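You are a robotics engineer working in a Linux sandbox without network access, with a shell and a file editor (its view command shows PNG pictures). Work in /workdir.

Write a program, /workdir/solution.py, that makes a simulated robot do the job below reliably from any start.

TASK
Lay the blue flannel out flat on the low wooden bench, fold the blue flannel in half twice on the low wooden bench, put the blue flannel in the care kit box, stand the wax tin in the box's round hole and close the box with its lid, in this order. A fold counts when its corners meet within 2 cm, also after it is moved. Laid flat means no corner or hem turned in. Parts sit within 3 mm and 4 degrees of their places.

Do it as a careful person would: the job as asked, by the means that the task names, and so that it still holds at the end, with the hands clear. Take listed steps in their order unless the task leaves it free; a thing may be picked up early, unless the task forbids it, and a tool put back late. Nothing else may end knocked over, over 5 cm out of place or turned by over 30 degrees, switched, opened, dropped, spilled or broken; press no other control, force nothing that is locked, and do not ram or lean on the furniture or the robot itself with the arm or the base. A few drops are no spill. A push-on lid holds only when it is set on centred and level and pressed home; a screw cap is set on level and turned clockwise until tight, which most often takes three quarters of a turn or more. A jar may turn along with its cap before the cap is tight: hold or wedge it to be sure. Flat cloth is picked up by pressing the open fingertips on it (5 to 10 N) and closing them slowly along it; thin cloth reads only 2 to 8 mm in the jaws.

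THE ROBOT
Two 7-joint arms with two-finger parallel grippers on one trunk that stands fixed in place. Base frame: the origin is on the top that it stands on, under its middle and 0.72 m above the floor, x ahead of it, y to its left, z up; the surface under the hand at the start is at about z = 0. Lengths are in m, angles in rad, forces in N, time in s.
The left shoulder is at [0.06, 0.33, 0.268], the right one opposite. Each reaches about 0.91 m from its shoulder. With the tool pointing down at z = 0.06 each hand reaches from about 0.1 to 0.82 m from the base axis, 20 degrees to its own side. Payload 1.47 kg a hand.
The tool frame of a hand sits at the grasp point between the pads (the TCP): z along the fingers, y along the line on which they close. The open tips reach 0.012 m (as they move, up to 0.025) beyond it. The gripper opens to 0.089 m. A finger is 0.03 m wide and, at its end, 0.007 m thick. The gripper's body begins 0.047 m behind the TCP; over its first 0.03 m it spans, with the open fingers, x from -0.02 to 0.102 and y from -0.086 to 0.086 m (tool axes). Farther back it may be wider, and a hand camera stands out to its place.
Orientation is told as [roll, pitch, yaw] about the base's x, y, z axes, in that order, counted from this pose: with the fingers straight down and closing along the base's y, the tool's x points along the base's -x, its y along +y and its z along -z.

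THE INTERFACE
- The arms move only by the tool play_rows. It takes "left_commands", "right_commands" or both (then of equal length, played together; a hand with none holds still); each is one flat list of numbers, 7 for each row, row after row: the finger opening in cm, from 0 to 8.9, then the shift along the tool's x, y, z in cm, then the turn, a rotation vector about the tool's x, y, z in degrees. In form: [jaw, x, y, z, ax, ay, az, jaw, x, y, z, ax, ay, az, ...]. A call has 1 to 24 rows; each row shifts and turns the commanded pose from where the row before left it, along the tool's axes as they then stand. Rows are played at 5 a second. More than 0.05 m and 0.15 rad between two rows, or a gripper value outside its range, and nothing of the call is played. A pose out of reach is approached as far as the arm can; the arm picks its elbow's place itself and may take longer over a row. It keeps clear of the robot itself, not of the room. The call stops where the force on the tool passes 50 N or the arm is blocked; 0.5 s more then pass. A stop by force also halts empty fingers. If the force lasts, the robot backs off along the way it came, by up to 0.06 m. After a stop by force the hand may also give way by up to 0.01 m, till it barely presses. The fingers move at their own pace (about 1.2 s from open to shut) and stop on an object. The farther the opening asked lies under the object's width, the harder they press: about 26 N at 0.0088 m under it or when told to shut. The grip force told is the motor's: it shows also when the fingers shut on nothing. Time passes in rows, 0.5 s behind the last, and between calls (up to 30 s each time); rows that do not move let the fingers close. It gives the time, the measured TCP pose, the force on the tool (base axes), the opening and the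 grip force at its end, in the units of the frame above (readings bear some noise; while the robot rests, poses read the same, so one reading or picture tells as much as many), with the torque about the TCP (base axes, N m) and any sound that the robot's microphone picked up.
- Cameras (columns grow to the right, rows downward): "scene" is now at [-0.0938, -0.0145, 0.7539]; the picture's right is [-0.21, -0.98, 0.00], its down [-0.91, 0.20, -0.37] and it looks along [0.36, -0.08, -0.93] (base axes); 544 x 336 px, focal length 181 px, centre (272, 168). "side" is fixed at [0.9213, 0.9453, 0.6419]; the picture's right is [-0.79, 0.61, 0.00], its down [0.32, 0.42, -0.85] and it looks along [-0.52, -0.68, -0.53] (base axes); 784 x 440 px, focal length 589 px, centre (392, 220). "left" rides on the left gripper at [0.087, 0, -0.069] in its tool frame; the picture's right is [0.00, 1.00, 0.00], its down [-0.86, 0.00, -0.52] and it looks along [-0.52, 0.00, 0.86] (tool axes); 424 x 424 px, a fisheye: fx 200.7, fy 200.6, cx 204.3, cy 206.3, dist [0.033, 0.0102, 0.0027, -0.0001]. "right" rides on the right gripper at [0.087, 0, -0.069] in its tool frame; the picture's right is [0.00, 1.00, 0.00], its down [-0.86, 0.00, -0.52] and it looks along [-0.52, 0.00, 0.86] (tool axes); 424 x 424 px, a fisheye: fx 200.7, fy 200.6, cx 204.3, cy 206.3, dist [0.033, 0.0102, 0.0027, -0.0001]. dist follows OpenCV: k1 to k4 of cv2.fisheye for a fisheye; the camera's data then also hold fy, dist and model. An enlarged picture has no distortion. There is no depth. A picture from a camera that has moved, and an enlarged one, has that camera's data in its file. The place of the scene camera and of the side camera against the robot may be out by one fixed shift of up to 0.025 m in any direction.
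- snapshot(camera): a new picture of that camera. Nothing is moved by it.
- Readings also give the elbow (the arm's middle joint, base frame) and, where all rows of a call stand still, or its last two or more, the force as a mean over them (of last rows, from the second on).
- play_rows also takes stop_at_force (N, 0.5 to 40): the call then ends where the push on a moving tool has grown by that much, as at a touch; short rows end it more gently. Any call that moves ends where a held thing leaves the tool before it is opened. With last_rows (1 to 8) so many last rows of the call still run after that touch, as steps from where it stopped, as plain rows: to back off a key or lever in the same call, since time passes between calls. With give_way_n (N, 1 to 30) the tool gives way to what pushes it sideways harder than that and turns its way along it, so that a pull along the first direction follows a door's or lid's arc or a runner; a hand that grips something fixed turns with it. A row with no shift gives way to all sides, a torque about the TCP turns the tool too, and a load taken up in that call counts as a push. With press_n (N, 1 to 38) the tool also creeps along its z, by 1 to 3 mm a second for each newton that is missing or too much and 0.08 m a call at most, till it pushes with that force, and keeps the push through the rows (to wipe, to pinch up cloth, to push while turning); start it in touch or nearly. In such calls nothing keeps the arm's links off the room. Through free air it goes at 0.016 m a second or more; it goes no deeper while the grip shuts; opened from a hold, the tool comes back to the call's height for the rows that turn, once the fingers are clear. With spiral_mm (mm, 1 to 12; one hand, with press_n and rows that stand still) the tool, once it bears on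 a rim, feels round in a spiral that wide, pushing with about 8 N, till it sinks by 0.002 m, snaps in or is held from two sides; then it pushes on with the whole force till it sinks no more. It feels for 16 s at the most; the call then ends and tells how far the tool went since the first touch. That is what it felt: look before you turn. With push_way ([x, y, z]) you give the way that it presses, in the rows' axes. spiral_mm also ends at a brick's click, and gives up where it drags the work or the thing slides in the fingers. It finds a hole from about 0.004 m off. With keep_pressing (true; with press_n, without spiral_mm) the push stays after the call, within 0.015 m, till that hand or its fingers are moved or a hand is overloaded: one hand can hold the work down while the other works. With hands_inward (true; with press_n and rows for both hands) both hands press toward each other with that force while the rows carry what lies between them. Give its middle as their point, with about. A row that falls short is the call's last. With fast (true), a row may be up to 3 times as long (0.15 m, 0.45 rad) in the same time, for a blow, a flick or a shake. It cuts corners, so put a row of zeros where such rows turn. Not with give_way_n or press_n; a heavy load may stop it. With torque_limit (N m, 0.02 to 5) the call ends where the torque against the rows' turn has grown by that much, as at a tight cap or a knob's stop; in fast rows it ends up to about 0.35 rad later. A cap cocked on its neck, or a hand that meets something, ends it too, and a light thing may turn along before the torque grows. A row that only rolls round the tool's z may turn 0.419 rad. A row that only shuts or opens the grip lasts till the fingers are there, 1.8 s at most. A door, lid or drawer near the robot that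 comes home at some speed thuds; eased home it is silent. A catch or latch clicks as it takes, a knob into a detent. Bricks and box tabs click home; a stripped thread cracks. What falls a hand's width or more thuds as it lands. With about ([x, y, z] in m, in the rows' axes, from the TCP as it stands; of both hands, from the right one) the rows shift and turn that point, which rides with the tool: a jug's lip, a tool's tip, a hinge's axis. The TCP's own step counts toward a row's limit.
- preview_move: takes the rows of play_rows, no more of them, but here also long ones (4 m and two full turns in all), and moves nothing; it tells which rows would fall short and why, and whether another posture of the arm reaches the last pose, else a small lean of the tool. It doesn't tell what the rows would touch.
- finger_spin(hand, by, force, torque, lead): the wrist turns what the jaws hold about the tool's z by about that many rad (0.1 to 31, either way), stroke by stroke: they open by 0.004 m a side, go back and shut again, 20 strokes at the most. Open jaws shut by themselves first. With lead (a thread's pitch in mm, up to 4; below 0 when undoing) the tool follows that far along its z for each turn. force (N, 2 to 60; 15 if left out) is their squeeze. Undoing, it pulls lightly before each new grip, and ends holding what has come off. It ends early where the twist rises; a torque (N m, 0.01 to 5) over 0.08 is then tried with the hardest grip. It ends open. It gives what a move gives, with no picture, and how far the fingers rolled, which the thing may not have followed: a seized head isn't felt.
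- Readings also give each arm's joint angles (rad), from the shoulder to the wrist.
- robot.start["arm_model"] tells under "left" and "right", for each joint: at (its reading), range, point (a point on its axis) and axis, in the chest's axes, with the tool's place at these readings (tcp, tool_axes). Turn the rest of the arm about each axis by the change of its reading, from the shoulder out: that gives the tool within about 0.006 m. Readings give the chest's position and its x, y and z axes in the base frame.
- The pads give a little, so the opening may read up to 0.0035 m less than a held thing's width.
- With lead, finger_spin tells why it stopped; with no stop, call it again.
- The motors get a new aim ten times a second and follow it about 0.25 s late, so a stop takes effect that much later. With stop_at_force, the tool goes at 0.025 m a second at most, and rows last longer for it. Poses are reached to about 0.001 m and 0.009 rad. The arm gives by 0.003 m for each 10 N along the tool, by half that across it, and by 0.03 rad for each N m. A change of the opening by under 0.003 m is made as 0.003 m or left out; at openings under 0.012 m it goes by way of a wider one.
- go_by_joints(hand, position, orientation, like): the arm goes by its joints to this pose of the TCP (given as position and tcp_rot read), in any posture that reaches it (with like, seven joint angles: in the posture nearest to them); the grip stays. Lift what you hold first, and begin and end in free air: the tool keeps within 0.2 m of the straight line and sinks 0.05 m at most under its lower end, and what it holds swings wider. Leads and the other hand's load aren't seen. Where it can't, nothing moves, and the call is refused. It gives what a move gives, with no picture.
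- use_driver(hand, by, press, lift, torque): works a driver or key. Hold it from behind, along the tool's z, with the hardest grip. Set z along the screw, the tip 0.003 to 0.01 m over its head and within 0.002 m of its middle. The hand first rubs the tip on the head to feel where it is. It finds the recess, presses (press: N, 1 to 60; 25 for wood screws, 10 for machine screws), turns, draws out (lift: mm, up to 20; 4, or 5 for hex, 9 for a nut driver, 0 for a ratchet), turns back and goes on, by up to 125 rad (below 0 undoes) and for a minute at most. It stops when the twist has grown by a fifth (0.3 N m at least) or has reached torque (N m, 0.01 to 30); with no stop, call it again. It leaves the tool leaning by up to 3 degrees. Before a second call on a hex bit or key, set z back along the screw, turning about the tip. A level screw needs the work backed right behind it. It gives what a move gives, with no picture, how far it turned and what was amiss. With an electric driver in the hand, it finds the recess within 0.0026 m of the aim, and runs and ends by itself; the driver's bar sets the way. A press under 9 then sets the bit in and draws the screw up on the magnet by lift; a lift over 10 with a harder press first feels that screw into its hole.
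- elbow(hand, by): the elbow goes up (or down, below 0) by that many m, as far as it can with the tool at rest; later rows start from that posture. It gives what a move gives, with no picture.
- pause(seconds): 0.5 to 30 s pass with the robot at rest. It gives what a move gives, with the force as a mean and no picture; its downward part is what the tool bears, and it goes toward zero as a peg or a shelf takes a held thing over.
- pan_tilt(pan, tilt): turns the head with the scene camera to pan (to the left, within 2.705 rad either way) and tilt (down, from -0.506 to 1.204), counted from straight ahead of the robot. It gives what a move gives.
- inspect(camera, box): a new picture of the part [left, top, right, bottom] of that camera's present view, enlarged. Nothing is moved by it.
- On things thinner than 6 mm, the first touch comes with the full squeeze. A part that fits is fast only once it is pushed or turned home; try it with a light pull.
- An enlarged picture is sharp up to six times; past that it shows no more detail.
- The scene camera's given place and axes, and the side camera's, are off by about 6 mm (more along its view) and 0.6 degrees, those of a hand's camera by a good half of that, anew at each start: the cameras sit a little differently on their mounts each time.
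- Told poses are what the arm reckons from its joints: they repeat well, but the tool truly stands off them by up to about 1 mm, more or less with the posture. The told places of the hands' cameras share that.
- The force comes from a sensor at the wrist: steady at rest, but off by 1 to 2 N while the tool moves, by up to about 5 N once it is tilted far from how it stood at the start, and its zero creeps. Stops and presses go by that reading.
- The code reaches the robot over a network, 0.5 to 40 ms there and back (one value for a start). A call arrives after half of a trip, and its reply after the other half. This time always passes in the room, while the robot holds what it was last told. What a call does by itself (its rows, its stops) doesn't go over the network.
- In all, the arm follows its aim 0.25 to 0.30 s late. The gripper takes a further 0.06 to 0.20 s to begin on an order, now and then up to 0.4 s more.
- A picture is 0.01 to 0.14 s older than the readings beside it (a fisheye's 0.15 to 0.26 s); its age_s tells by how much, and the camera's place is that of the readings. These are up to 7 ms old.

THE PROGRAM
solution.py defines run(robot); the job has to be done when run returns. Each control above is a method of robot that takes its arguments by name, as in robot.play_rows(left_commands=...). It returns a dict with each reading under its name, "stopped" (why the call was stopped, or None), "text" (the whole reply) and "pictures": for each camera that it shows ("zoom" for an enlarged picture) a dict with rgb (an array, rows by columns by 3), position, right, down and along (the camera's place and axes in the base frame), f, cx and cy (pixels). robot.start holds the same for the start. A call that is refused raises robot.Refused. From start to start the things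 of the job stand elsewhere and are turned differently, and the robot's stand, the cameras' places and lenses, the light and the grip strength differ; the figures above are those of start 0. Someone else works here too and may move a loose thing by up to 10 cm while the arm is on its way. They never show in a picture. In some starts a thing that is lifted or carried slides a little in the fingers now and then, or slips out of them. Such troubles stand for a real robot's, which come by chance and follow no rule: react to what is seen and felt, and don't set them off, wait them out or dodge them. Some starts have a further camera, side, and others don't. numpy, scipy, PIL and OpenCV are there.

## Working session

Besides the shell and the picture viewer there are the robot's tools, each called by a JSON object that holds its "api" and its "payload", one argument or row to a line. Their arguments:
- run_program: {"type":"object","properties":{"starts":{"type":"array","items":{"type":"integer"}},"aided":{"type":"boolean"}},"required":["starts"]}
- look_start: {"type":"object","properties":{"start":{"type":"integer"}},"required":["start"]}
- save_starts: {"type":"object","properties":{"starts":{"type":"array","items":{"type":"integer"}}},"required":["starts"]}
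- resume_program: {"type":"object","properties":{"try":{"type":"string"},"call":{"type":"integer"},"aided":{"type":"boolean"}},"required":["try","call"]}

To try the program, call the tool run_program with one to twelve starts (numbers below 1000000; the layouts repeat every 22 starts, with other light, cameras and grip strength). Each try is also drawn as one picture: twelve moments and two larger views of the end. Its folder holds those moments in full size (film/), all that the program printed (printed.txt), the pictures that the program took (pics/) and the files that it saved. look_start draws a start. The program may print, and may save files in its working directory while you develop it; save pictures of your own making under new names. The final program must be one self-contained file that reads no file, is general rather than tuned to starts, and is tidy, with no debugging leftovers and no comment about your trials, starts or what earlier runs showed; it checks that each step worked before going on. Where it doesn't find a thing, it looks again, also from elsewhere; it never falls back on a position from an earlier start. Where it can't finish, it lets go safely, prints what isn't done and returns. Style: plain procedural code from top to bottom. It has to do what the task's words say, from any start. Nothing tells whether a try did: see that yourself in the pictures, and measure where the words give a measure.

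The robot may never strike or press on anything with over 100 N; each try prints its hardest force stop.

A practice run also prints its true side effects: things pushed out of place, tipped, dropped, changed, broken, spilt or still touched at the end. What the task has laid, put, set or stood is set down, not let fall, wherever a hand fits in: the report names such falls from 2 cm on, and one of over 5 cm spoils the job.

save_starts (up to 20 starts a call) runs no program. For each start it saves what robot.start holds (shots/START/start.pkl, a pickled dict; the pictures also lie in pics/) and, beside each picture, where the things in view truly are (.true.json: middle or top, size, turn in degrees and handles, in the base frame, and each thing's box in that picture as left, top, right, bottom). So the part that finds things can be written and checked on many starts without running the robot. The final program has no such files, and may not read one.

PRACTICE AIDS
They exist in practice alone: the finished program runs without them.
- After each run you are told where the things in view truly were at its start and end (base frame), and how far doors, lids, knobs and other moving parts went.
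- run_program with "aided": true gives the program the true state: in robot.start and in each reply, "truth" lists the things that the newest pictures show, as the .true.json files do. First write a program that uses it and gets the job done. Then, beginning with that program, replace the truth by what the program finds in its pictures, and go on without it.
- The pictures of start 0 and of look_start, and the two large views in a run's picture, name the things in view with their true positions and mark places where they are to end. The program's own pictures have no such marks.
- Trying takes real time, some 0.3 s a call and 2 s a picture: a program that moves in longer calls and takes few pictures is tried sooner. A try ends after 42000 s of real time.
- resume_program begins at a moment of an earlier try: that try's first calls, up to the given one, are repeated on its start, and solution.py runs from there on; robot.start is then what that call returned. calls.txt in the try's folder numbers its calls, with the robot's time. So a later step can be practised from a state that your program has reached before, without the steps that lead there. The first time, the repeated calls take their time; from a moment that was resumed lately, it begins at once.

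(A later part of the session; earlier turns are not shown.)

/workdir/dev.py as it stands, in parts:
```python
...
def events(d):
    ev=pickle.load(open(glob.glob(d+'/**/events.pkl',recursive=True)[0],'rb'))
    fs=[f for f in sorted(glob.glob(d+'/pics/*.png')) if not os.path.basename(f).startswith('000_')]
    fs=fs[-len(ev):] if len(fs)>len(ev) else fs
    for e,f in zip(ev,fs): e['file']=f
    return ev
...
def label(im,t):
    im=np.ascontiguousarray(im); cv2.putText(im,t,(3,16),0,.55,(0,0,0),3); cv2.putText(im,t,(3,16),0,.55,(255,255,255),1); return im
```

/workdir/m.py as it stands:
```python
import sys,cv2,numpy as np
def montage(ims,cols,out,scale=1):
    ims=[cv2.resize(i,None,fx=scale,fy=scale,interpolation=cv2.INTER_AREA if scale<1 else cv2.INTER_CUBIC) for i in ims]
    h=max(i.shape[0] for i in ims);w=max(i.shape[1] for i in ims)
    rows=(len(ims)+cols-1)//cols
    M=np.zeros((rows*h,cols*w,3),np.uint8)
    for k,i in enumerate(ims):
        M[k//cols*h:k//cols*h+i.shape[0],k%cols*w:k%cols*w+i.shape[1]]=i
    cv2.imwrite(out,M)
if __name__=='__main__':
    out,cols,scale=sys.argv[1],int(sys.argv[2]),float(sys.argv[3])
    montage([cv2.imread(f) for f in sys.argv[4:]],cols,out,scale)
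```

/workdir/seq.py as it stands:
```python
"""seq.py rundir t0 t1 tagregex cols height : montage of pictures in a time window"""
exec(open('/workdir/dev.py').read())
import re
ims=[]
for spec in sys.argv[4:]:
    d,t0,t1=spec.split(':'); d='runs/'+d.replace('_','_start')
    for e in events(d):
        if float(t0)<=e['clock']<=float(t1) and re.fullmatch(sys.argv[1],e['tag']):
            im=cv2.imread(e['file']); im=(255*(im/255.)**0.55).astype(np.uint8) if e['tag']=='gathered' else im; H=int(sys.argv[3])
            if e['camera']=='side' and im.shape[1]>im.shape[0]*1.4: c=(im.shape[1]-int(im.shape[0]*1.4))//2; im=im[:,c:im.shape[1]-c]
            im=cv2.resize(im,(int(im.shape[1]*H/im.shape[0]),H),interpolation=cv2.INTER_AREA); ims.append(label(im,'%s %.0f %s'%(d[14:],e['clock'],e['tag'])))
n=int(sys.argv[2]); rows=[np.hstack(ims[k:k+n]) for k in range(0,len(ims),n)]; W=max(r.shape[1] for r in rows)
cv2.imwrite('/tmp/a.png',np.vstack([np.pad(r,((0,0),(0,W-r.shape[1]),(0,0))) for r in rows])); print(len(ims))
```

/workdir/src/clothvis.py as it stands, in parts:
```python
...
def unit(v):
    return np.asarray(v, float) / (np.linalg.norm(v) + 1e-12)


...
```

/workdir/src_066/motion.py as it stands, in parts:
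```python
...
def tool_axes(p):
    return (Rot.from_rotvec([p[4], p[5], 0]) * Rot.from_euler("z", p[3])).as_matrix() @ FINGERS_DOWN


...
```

View /tmp/a.png

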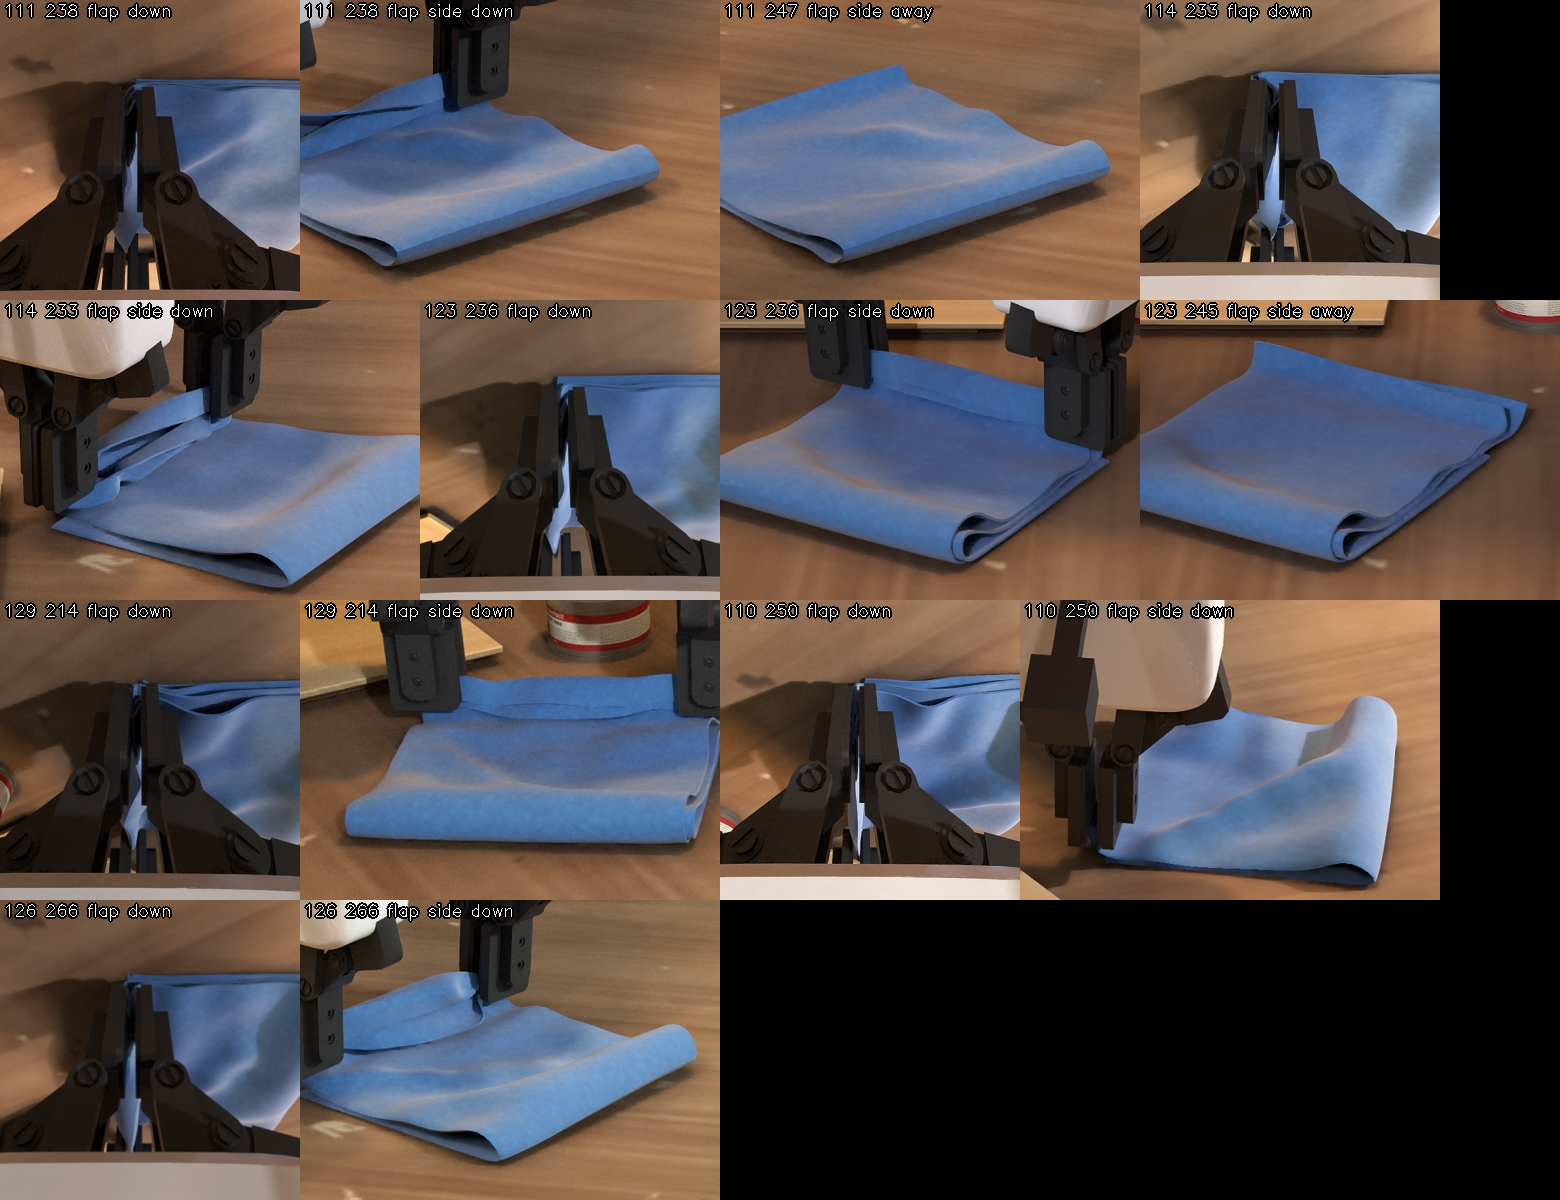

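```bash
cd /workdir && python3 - <<'E'
exec(open('/workdir/dev.py').read())
for s in (111,114):
    for e in events('runs/069_start%d'%s):
        if e['clock']>205: print(s,round(e['clock']),e['tag'],e['camera'],e['file'])
E
python3 seq.py "flap (taken|lifted)" 8 240 069_111:0:999 069_114:0:999 069_129:0:999 069_121:0:999 069_120:0:300 069_123:0:999 069_110:0:999 069_126:0:999 069_119:0:999
```

```text
111 213 flannel left runs/069_start111/pics/167_left.png
111 213 zoom left runs/069_start111/pics/168_zoom.png
111 228 flap pressed left runs/069_start111/pics/178_zoom.png
111 228 flap pressed right runs/069_start111/pics/179_zoom.png
111 231 flap taken left runs/069_start111/pics/183_zoom.png
111 231 flap taken right runs/069_start111/pics/184_zoom.png
111 231 flap side taken side runs/069_start111/pics/185_zoom.png
111 233 flap lifted left runs/069_start111/pics/187_zoom.png
111 233 flap lifted right runs/069_start111/pics/188_zoom.png
111 233 flap side lifted side runs/069_start111/pics/189_zoom.png
111 236 flap over left runs/069_start111/pics/191_zoom.png
111 236 flap side over side runs/069_start111/pics/192_zoom.png
111 238 flap down left runs/069_start111/pics/194_zoom.png
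111 238 flap side down side runs/069_start111/pics/195_zoom.png
111 247 flannel left runs/069_start111/pics/202_left.png
111 247 zoom left runs/069_start111/pics/203_zoom.png
111 247 flap side away side runs/069_start111/pics/204_zoom.png
111 251 box left runs/069_start111/pics/207_left.png
111 260 draw scooped left runs/069_start111/pics/213_zoom.png
111 261 draw lifted left runs/069_start111/pics/215_zoom.png
111 274 flannel left runs/069_start111/pics/223_left.png
111 274 zoom left runs/069_start111/pics/224_zoom.png
114 210 flannel left runs/069_start114/pics/167_left.png
114 210 zoom left runs/069_start114/pics/168_zoom.png
114 220 flap pressed left runs/069_start114/pics/175_zoom.png
114 220 flap pressed right runs/069_start114/pics/176_zoom.png
114 226 flap taken left runs/069_start114/pics/180_zoom.png
114 226 flap taken right runs/069_start114/pics/181_zoom.png
114 226 flap side taken side runs/069_start114/pics/182_zoom.png
114 228 flap lifted left runs/069_start114/pics/185_zoom.png
114 228 flap lifted right runs/069_start114/pics/186_zoom.png
114 228 flap side lifted side runs/069_start114/pics/187_zoom.png
114 231 flap over left runs/069_start114/pics/189_zoom.png
114 231 flap side over side runs/069_start114/pics/190_zoom.png
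114 233 flap down left runs/069_start114/pics/192_zoom.png
114 233 flap side down side runs/069_start114/pics/193_zoom.png
114 242 flannel left runs/069_start114/pics/200_left.png
114 242 zoom left runs/069_start114/pics/201_zoom.png
40
```

View /tmp/a.png

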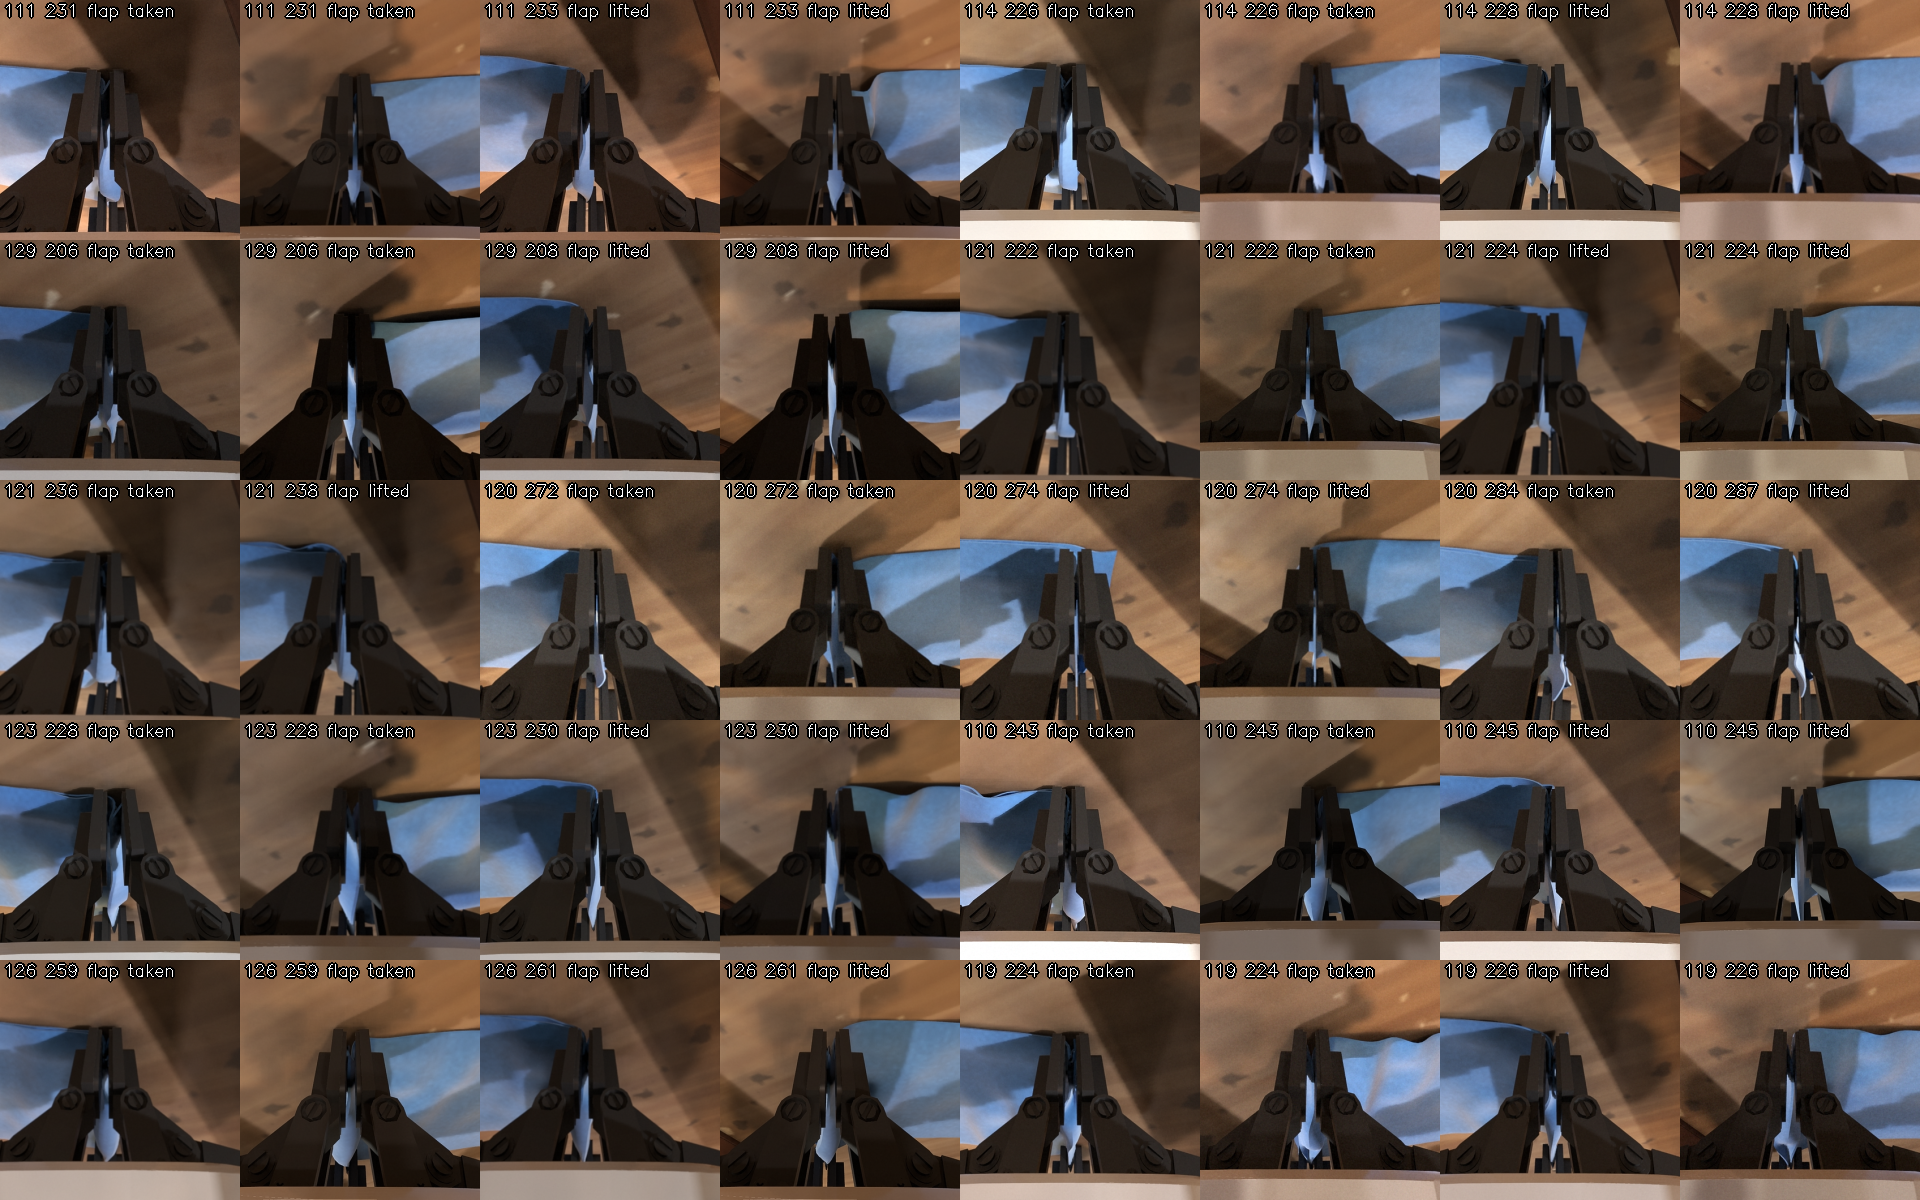

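```bash
cd /workdir && python3 - <<'E'
exec(open('/workdir/dev.py').read())
ims=[]
for s in (111,114,121,129,110,119,123,126):
    ev=[e for e in events('runs/069_start%d'%s)]
    k=[i for i,e in enumerate(ev) if e['tag']=='flap down'][0]
    e=[e for e in ev[k:] if e['tag']=='zoom'][0]
    im=cv2.imread(e['file']); im=cv2.resize(im,(int(im.shape[1]*480/im.shape[0]),480)); ims.append(label(im[:, :480] if im.shape[1]>=480 else np.pad(im,((0,0),(0,480-im.shape[1]),(0,0))),str(s)))
cv2.imwrite('/tmp/b.png',np.vstack([np.hstack(ims[:4]),np.hstack(ims[4:])]))
E
python3 seq.py "flap side (taken|lifted|over)" 3 330 069_111:0:999 069_114:0:999 069_129:0:999 069_123:0:999
```

```text
12
```

View /tmp/b.png

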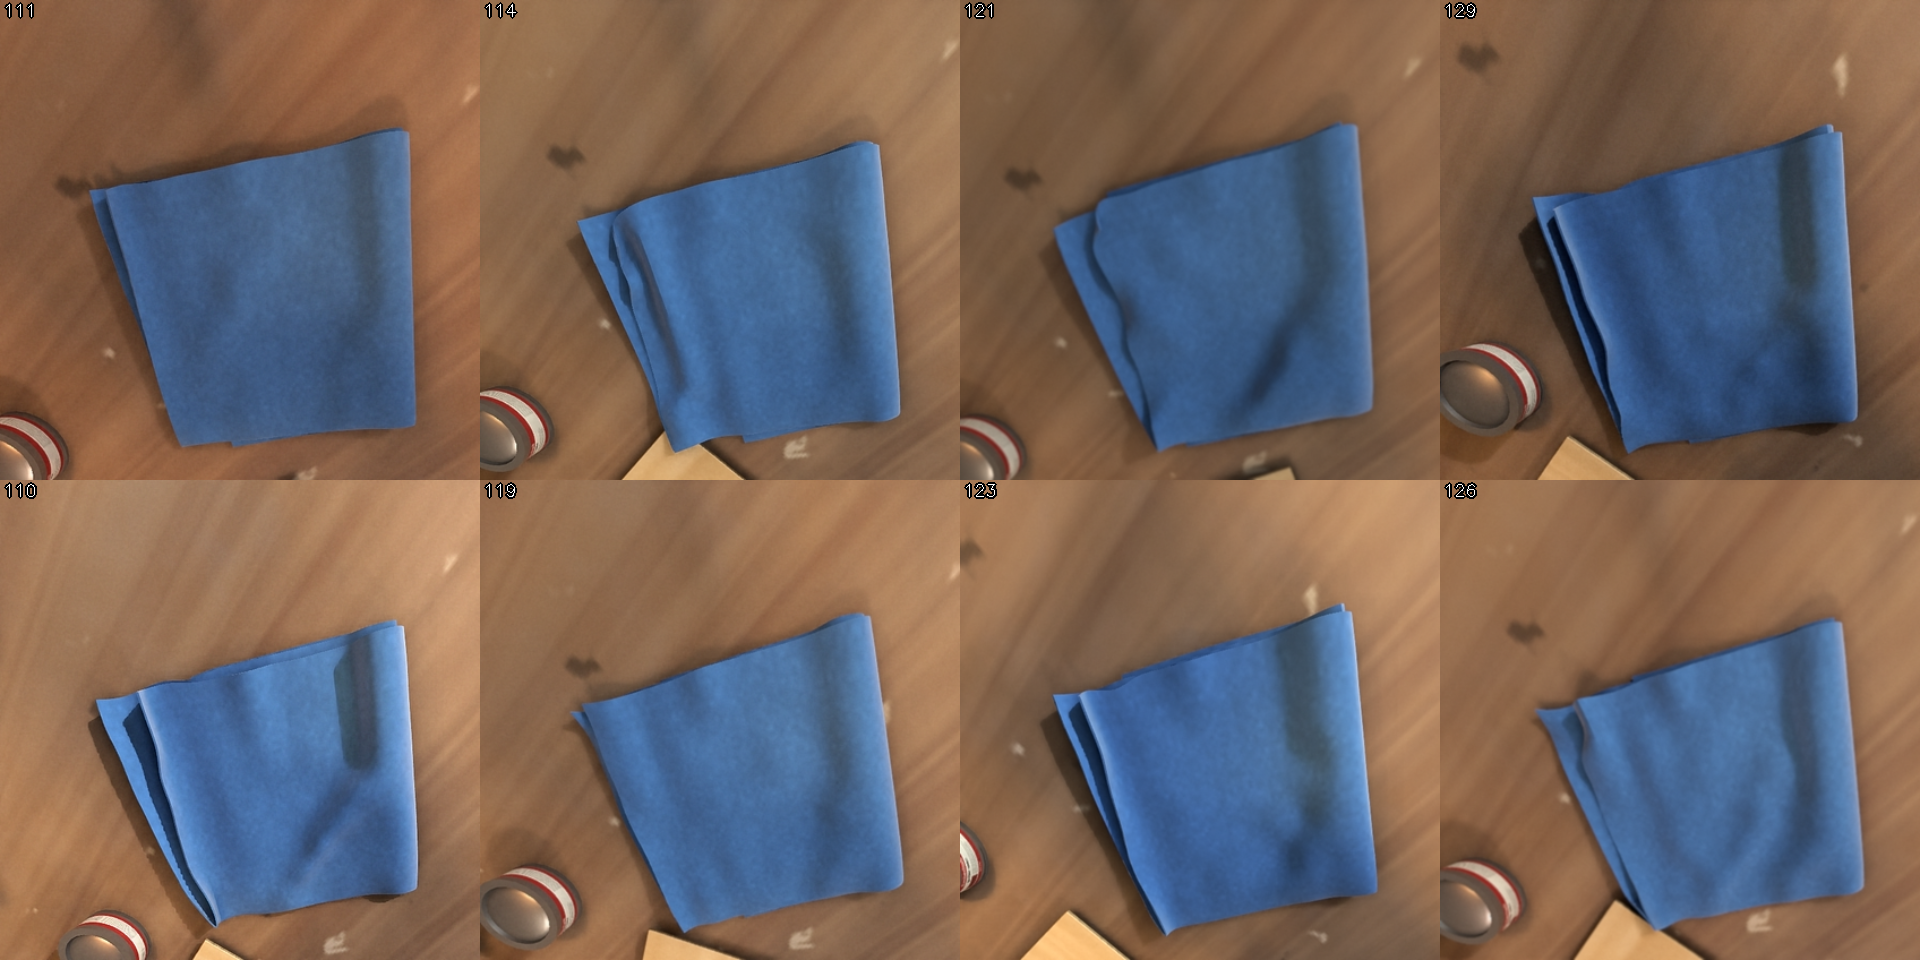

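View /tmp/a.png

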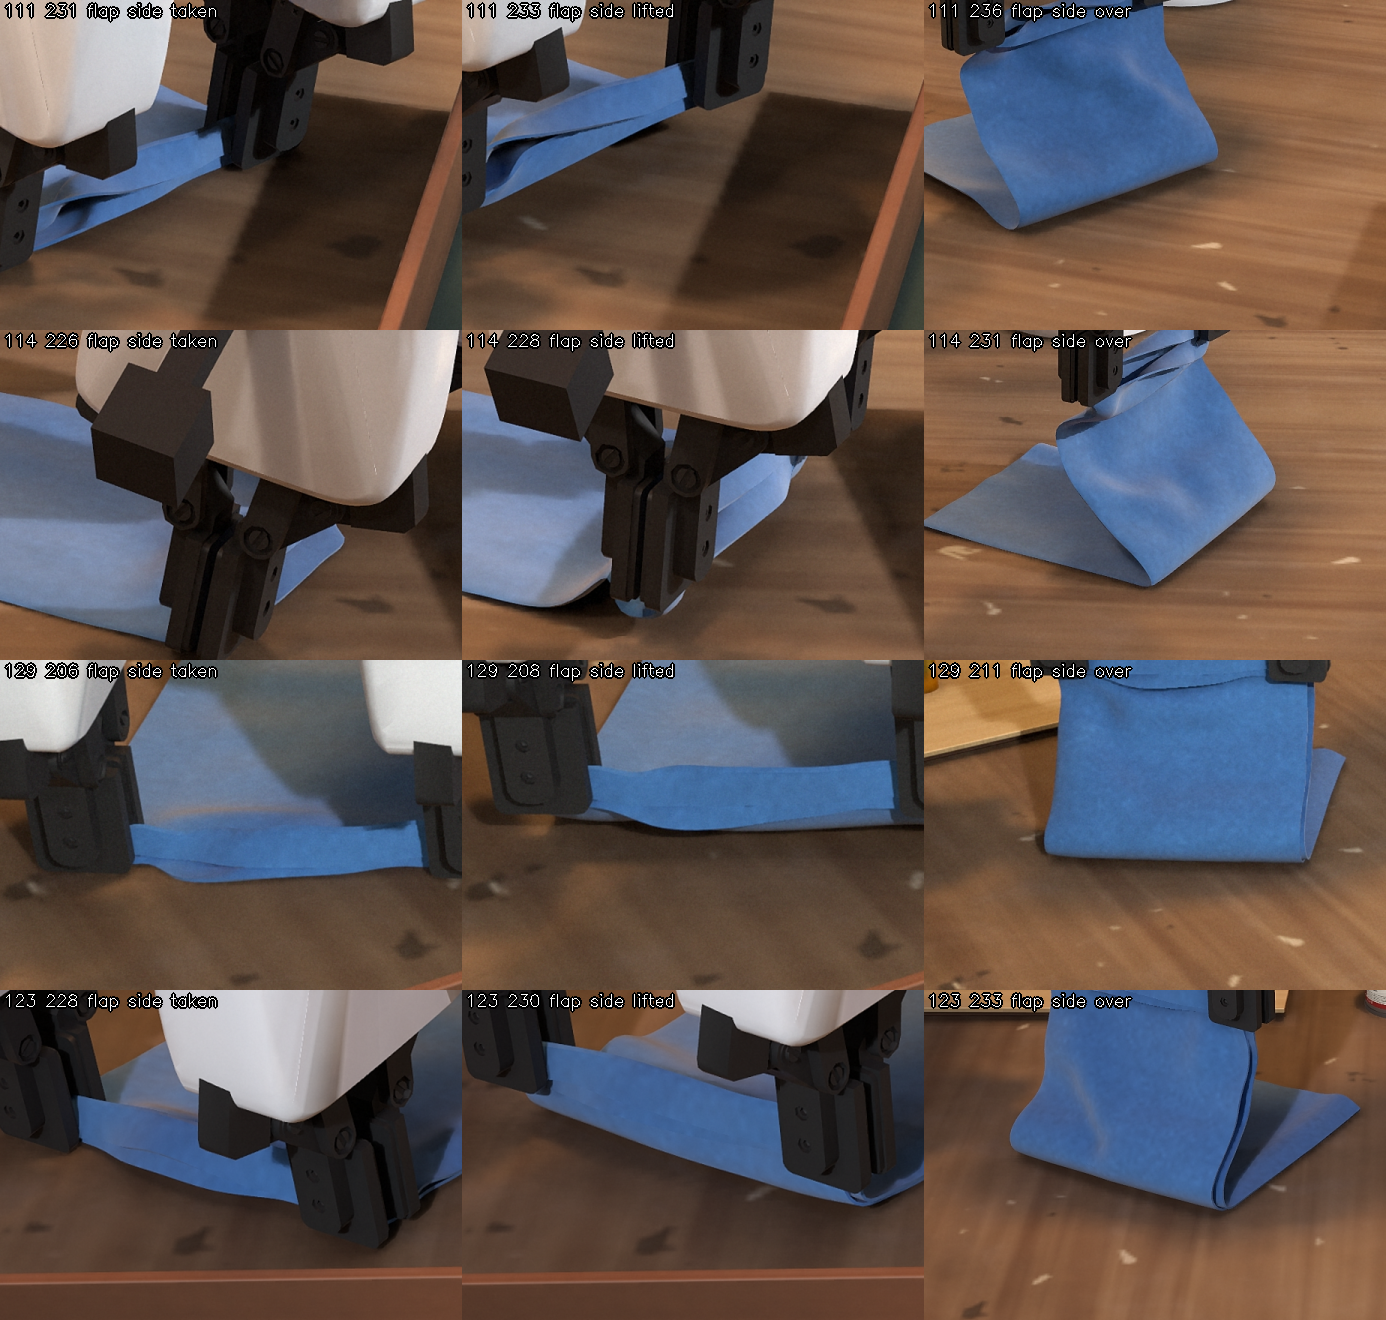

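```bash
cd /workdir && cat dev.py | head -60; python3 - <<'E'
exec(open('/workdir/dev.py').read())
np.set_printoptions(precision=1,suppress=True,linewidth=200)
for s in (111,129,114,121,120,123,119,110,126):
    ev=events('runs/069_start%d'%s)
    last=None
    for e in ev:
        if e['tag'] in('flap pressed','flap taken','flap lifted','flap down') and e['camera']=='left':
            t=[t for t in e['truth'] if t['name']=='blue flannel'][0]; oc=np.array(t['own_corners'])
            L,R=e['pose']['left'],e['pose']['right']
            side=unit((L-R)[:2]); out=np.array([side[1],-side[0]])
            if e['tag']=='flap pressed': ref=oc[1,:2].copy(); o=out.copy(); sd=side.copy()
            ax=tool_axes(L); tip=L[:3]+ax[:,2]*0.0
            print(s,e['tag'][5:].ljust(8),'tcp in %.1f side %.1f z %.1f jaw %.1f'%(-1000*(L[:2]-ref)@o,-1000*(L[:2]-ref)@sd,1000*L[2],1000*L[6]),'tilt',np.degrees([L[4:6]@o,L[4:6]@sd]),'c1',1000*np.r_[-(oc[1,:2]-ref)@o,-(oc[1,:2]-ref)@sd,oc[1,2]],'c2',1000*np.r_[-(oc[2,:2]-ref)@o,-(oc[2,:2]-ref)@sd,oc[2,2]])
E
```

```text
import glob,json,sys,pickle,os,time
from m import montage
for _f in ('head','vis','clothvis','motion','rigid','plan'):
    if os.path.exists(f'/workdir/src/{_f}.py'): exec(open(f'/workdir/src/{_f}.py').read())
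np.set_printoptions(precision=4,suppress=True,linewidth=170)
def log(*a): print(*a)
def loadpic(f,camera=None):
    p=json.load(open(f.replace('.png','.json')))
    for k in('position','right','down','along'):p[k]=np.array(p[k])
    p['rgb']=cv2.imread(f)[...,::-1].copy()
    p['camera']=camera or f.split('_')[-1][:-4]
    return p
def load(i):
    s=pickle.load(open(f'/workdir/shots/{i}/start.pkl','rb'));th={}
    for f in glob.glob(f'/workdir/shots/{i}/pics/*.true.json'):
        for t in json.load(open(f))['things']: th[t['name']]=t
    for k,p in s['pictures'].items(): p['camera']=k
    return s,th
def events(d):
    ev=pickle.load(open(glob.glob(d+'/**/events.pkl',recursive=True)[0],'rb'))
    fs=[f for f in sorted(glob.glob(d+'/pics/*.png')) if not os.path.basename(f).startswith('000_')]
    fs=fs[-len(ev):] if len(fs)>len(ev) else fs
    for e,f in zip(ev,fs): e['file']=f
    return ev
def evpic(e):
    MOUNT.update(e['mount']); return loadpic(e['file'],e['camera'])
def etruth(e,name):
    for t in e['truth'] or []:
        if t['name']==name: return t
def disp(im): return np.ascontiguousarray(np.clip(im,0,255).astype(np.uint8)[::-1,::-1,::-1])
def dpx(c,half,P,cell=0.001): return (int(round((c[1]+half-P[1])/cell-.5)),int(round((c[0]+half-P[0])/cell-.5)))
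def label(im,t):
    im=np.ascontiguousarray(im); cv2.putText(im,t,(3,16),0,.55,(0,0,0),3); cv2.putText(im,t,(3,16),0,.55,(255,255,255),1); return im
111 pressed  tcp in 10.3 side 4.1 z 0.6 jaw 36.0 tilt [-0.2  3.2] c1 [0. 0. 1.] c2 [-2.  -3.6  2. ]
111 taken    tcp in 26.3 side 4.7 z 1.6 jaw 0.0 tilt [0.2 7.4] c1 [25.   0.8  1. ] c2 [23.7 -4.1  5. ]
111 lifted   tcp in 29.1 side 2.8 z 21.0 jaw 0.0 tilt [-1.8  0.4] c1 [27.4 -1.9 19. ] c2 [27.4 -6.  24. ]
111 down     tcp in 288.8 side 4.8 z 11.8 jaw 0.0 tilt [-1.5  0.1] c1 [287.2   0.2  10. ] c2 [286.9  -4.9  15. ]
129 pressed  tcp in 11.5 side 0.5 z 0.8 jaw 36.0 tilt [0.2 3.5] c1 [0. 0. 1.] c2 [ 0.8 -6.3  8. ]
129 taken    tcp in 26.8 side 1.5 z 1.8 jaw 0.0 tilt [-0.1  6.8] c1 [25.7  1.   1. ] c2 [23.5 -4.7  5. ]
129 lifted   tcp in 32.3 side -1.5 z 20.5 jaw 0.0 tilt [-1.2  0.7] c1 [30.2 -2.  19. ] c2 [30.  -8.1 24. ]
129 down     tcp in 293.3 side -11.8 z 12.9 jaw 0.0 tilt [-1.8 -0.2] c1 [291.4 -11.7  13. ] c2 [291.2 -17.8  17. ]
114 pressed  tcp in 8.7 side 1.6 z 0.8 jaw 36.0 tilt [0.  4.2] c1 [0. 0. 1.] c2 [-1.3 -4.8  1. ]
114 taken    tcp in 26.0 side 3.4 z 2.2 jaw 0.0 tilt [-0.2  6.9] c1 [23.3  2.1  1. ] c2 [24.  -3.2  3. ]
114 lifted   tcp in 28.4 side -0.0 z 20.1 jaw 0.0 tilt [-1.7  0.3] c1 [26.9  0.2 19. ] c2 [27.1 -7.1 21. ]
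114 down     tcp in 291.2 side -0.4 z 13.2 jaw 0.0 tilt [-1.6 -0.1] c1 [289.4  -0.5  12. ] c2 [289.8  -6.8  15. ]
121 pressed  tcp in 8.1 side 2.5 z 1.5 jaw 36.0 tilt [0.  3.4] c1 [0. 0. 1.] c2 [-2.6 -5.5  1. ]
121 taken    tcp in 24.6 side 3.3 z 2.4 jaw 0.0 tilt [0.  6.9] c1 [20.1  4.6  0. ] c2 [25.1 -3.1  2. ]
121 lifted   tcp in 27.0 side 0.6 z 20.4 jaw 0.0 tilt [-1.7  0.8] c1 [-0.4  2.2  1. ] c2 [27.4 -5.9 20. ]
121 pressed  tcp in 8.6 side 0.7 z 1.6 jaw 36.0 tilt [-0.6  4. ] c1 [0. 0. 1.] c2 [13.2 -0.1  2. ]
121 taken    tcp in 23.9 side 3.6 z 2.4 jaw 0.0 tilt [-0.8  6.1] c1 [22.6  8.6  1. ] c2 [24.   4.3  5. ]
121 lifted   tcp in 29.5 side 1.8 z 19.5 jaw 0.0 tilt [-1.4  0.5] c1 [28.5  7.6 17. ] c2 [29.7  2.4 23. ]
121 down     tcp in 289.4 side 34.3 z 12.2 jaw 0.0 tilt [-1.8 -0.5] c1 [286.7  39.5  10. ] c2 [288.9  34.1  15. ]
120 pressed  tcp in 9.2 side 7.6 z 0.0 jaw 36.0 tilt [0.  3.6] c1 [0. 0. 1.] c2 [-0.1 -1.   2. ]
120 taken    tcp in 25.9 side 7.9 z 0.9 jaw 0.0 tilt [-0.3  7.4] c1 [24.5  3.6  1. ] c2 [24.7  5.6 14. ]
120 lifted   tcp in 28.5 side 4.6 z 19.3 jaw 0.0 tilt [-1.4  0.3] c1 [1.9 8.9 1. ] c2 [28.4  2.2 33. ]
120 pressed  tcp in 8.2 side 1.4 z -0.0 jaw 36.0 tilt [-0.6  3.7] c1 [0. 0. 1.] c2 [-2.  1.  6.]
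120 taken    tcp in 23.0 side 3.5 z 1.0 jaw 0.0 tilt [-1.   6.6] c1 [21.9  2.5  9. ] c2 [19.9  2.5 25. ]
120 lifted   tcp in 28.2 side 1.4 z 19.6 jaw 0.0 tilt [-1.5  0.1] c1 [28.   0.7 28. ] c2 [28.   0.7 44. ]
120 pressed  tcp in 8.1 side 2.5 z 0.2 jaw 36.0 tilt [-0.5  3.6] c1 [0. 0. 2.] c2 [-6.   1.9  4. ]
120 taken    tcp in 24.1 side 3.8 z 0.7 jaw 0.0 tilt [-1.   7.1] c1 [23.   1.5  1. ] c2 [20.9  5.4 29. ]
120 lifted   tcp in 27.0 side 2.5 z 20.5 jaw 0.0 tilt [-1.3  0.4] c1 [ 0. -2.  3.] c2 [26.9  3.6 49. ]
120 pressed  tcp in 6.2 side 10.2 z 0.2 jaw 36.0 tilt [-0.3  4.3] c1 [0. 0. 1.] c2 [-5.   2.9  4. ]
120 taken    tcp in 23.1 side 12.8 z 1.0 jaw 0.0 tilt [-0.8  7.2] c1 [22.9  4.3  9. ] c2 [20.9  7.3 24. ]
120 lifted   tcp in 25.4 side 10.5 z 20.1 jaw 0.0 tilt [-1.7 -0. ] c1 [26.   2.4 28. ] c2 [25.9  5.4 44. ]
120 pressed  tcp in 4.1 side 6.1 z 0.4 jaw 36.0 tilt [-0.7  4. ] c1 [0. 0. 5.] c2 [ 2.7  2.4 24. ]
120 taken    tcp in 19.1 side 7.2 z 0.7 jaw 0.0 tilt [-1.3  7. ] c1 [20.   1.6 15. ] c2 [18.8  2.4 29. ]
120 lifted   tcp in 24.1 side 8.0 z 19.9 jaw 0.0 tilt [-1.7 -0.2] c1 [24.9  2.2 34. ] c2 [24.8  3.2 48. ]
120 pressed  tcp in 6.8 side 4.1 z 0.2 jaw 36.0 tilt [-1.   3.9] c1 [0. 0. 5.] c2 [ 5.8  1.8 25. ]
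120 taken    tcp in 23.2 side 7.9 z 0.8 jaw 0.0 tilt [-1.6  7.2] c1 [21.4  6.1 13. ] c2 [19.8  2.8 30. ]
120 lifted   tcp in 27.9 side 7.5 z 19.7 jaw 0.0 tilt [-1.5 -0. ] c1 [27.4  5.9 33. ] c2 [28.8  3.1 49. ]
123 pressed  tcp in 13.6 side 1.6 z -0.7 jaw 50.0 tilt [0.1 2.9] c1 [0. 0. 1.] c2 [-3.5 -5.3  1. ]
123 taken    tcp in 35.0 side 3.3 z 3.3 jaw 0.0 tilt [-0.2  6.7] c1 [31.6  1.8  3. ] c2 [31.7 -5.5  7. ]
123 lifted   tcp in 41.9 side 0.3 z 19.0 jaw 0.0 tilt [-1.4  0.5] c1 [41.  -1.8 18. ] c2 [40.4 -7.8 23. ]
123 down     tcp in 289.9 side 0.3 z 12.5 jaw 0.0 tilt [-2.  -0.1] c1 [288.6  -1.6  12. ] c2 [288.7  -8.9  16. ]
119 pressed  tcp in 17.7 side 3.5 z -0.8 jaw 50.0 tilt [-0.1  2.6] c1 [0. 0. 1.] c2 [ 1.2 -5.7  1. ]
119 taken    tcp in 39.0 side 4.9 z 2.4 jaw 0.0 tilt [0.  6.8] c1 [28.8  0.8  0. ] c2 [37.6 -4.3  1. ]
119 lifted   tcp in 44.2 side 1.7 z 21.5 jaw 0.0 tilt [-1.7  0.3] c1 [33.8  0.2  6. ] c2 [42.7 -1.7 31. ]
119 down     tcp in 290.1 side 5.3 z 13.8 jaw 0.0 tilt [-2.1  0.1] c1 [274.2   2.4  11. ] c2 [289.4   0.5  24. ]
110 pressed  tcp in 18.9 side 3.9 z -1.8 jaw 50.0 tilt [0.1 2.9] c1 [0. 0. 1.] c2 [-2.7 -3.6  1. ]
110 taken    tcp in 43.0 side 4.5 z 1.0 jaw 0.0 tilt [0.1 7. ] c1 [41.   1.6  2. ] c2 [39.4 -1.2 15. ]
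110 lifted   tcp in 46.1 side 2.0 z 20.3 jaw 0.0 tilt [-1.6  0.6] c1 [44.5 -1.1 22. ] c2 [44. -4. 35.]
110 down     tcp in 291.7 side -6.9 z 13.0 jaw 0.0 tilt [-1.8 -0.1] c1 [290.   -9.7  14. ] c2 [289.5 -12.7  27. ]
126 pressed  tcp in 20.8 side 3.8 z -0.8 jaw 50.0 tilt [0.  2.9] c1 [0. 0. 1.] c2 [-0.5 -1.9  4. ]
126 taken    tcp in 44.8 side 8.2 z 2.1 jaw 0.0 tilt [-0.5  6.8] c1 [44.3 12.9  4. ] c2 [43.9  2.8  4. ]
126 lifted   tcp in 47.0 side 4.5 z 20.5 jaw 0.0 tilt [-1.4  0.4] c1 [46.5  9.3 22. ] c2 [46.1 -0.9 22. ]
126 down     tcp in 292.6 side 13.5 z 13.8 jaw 0.0 tilt [-1.9  0.1] c1 [292.4  17.7  15. ] c2 [292.    7.6  16. ]
```

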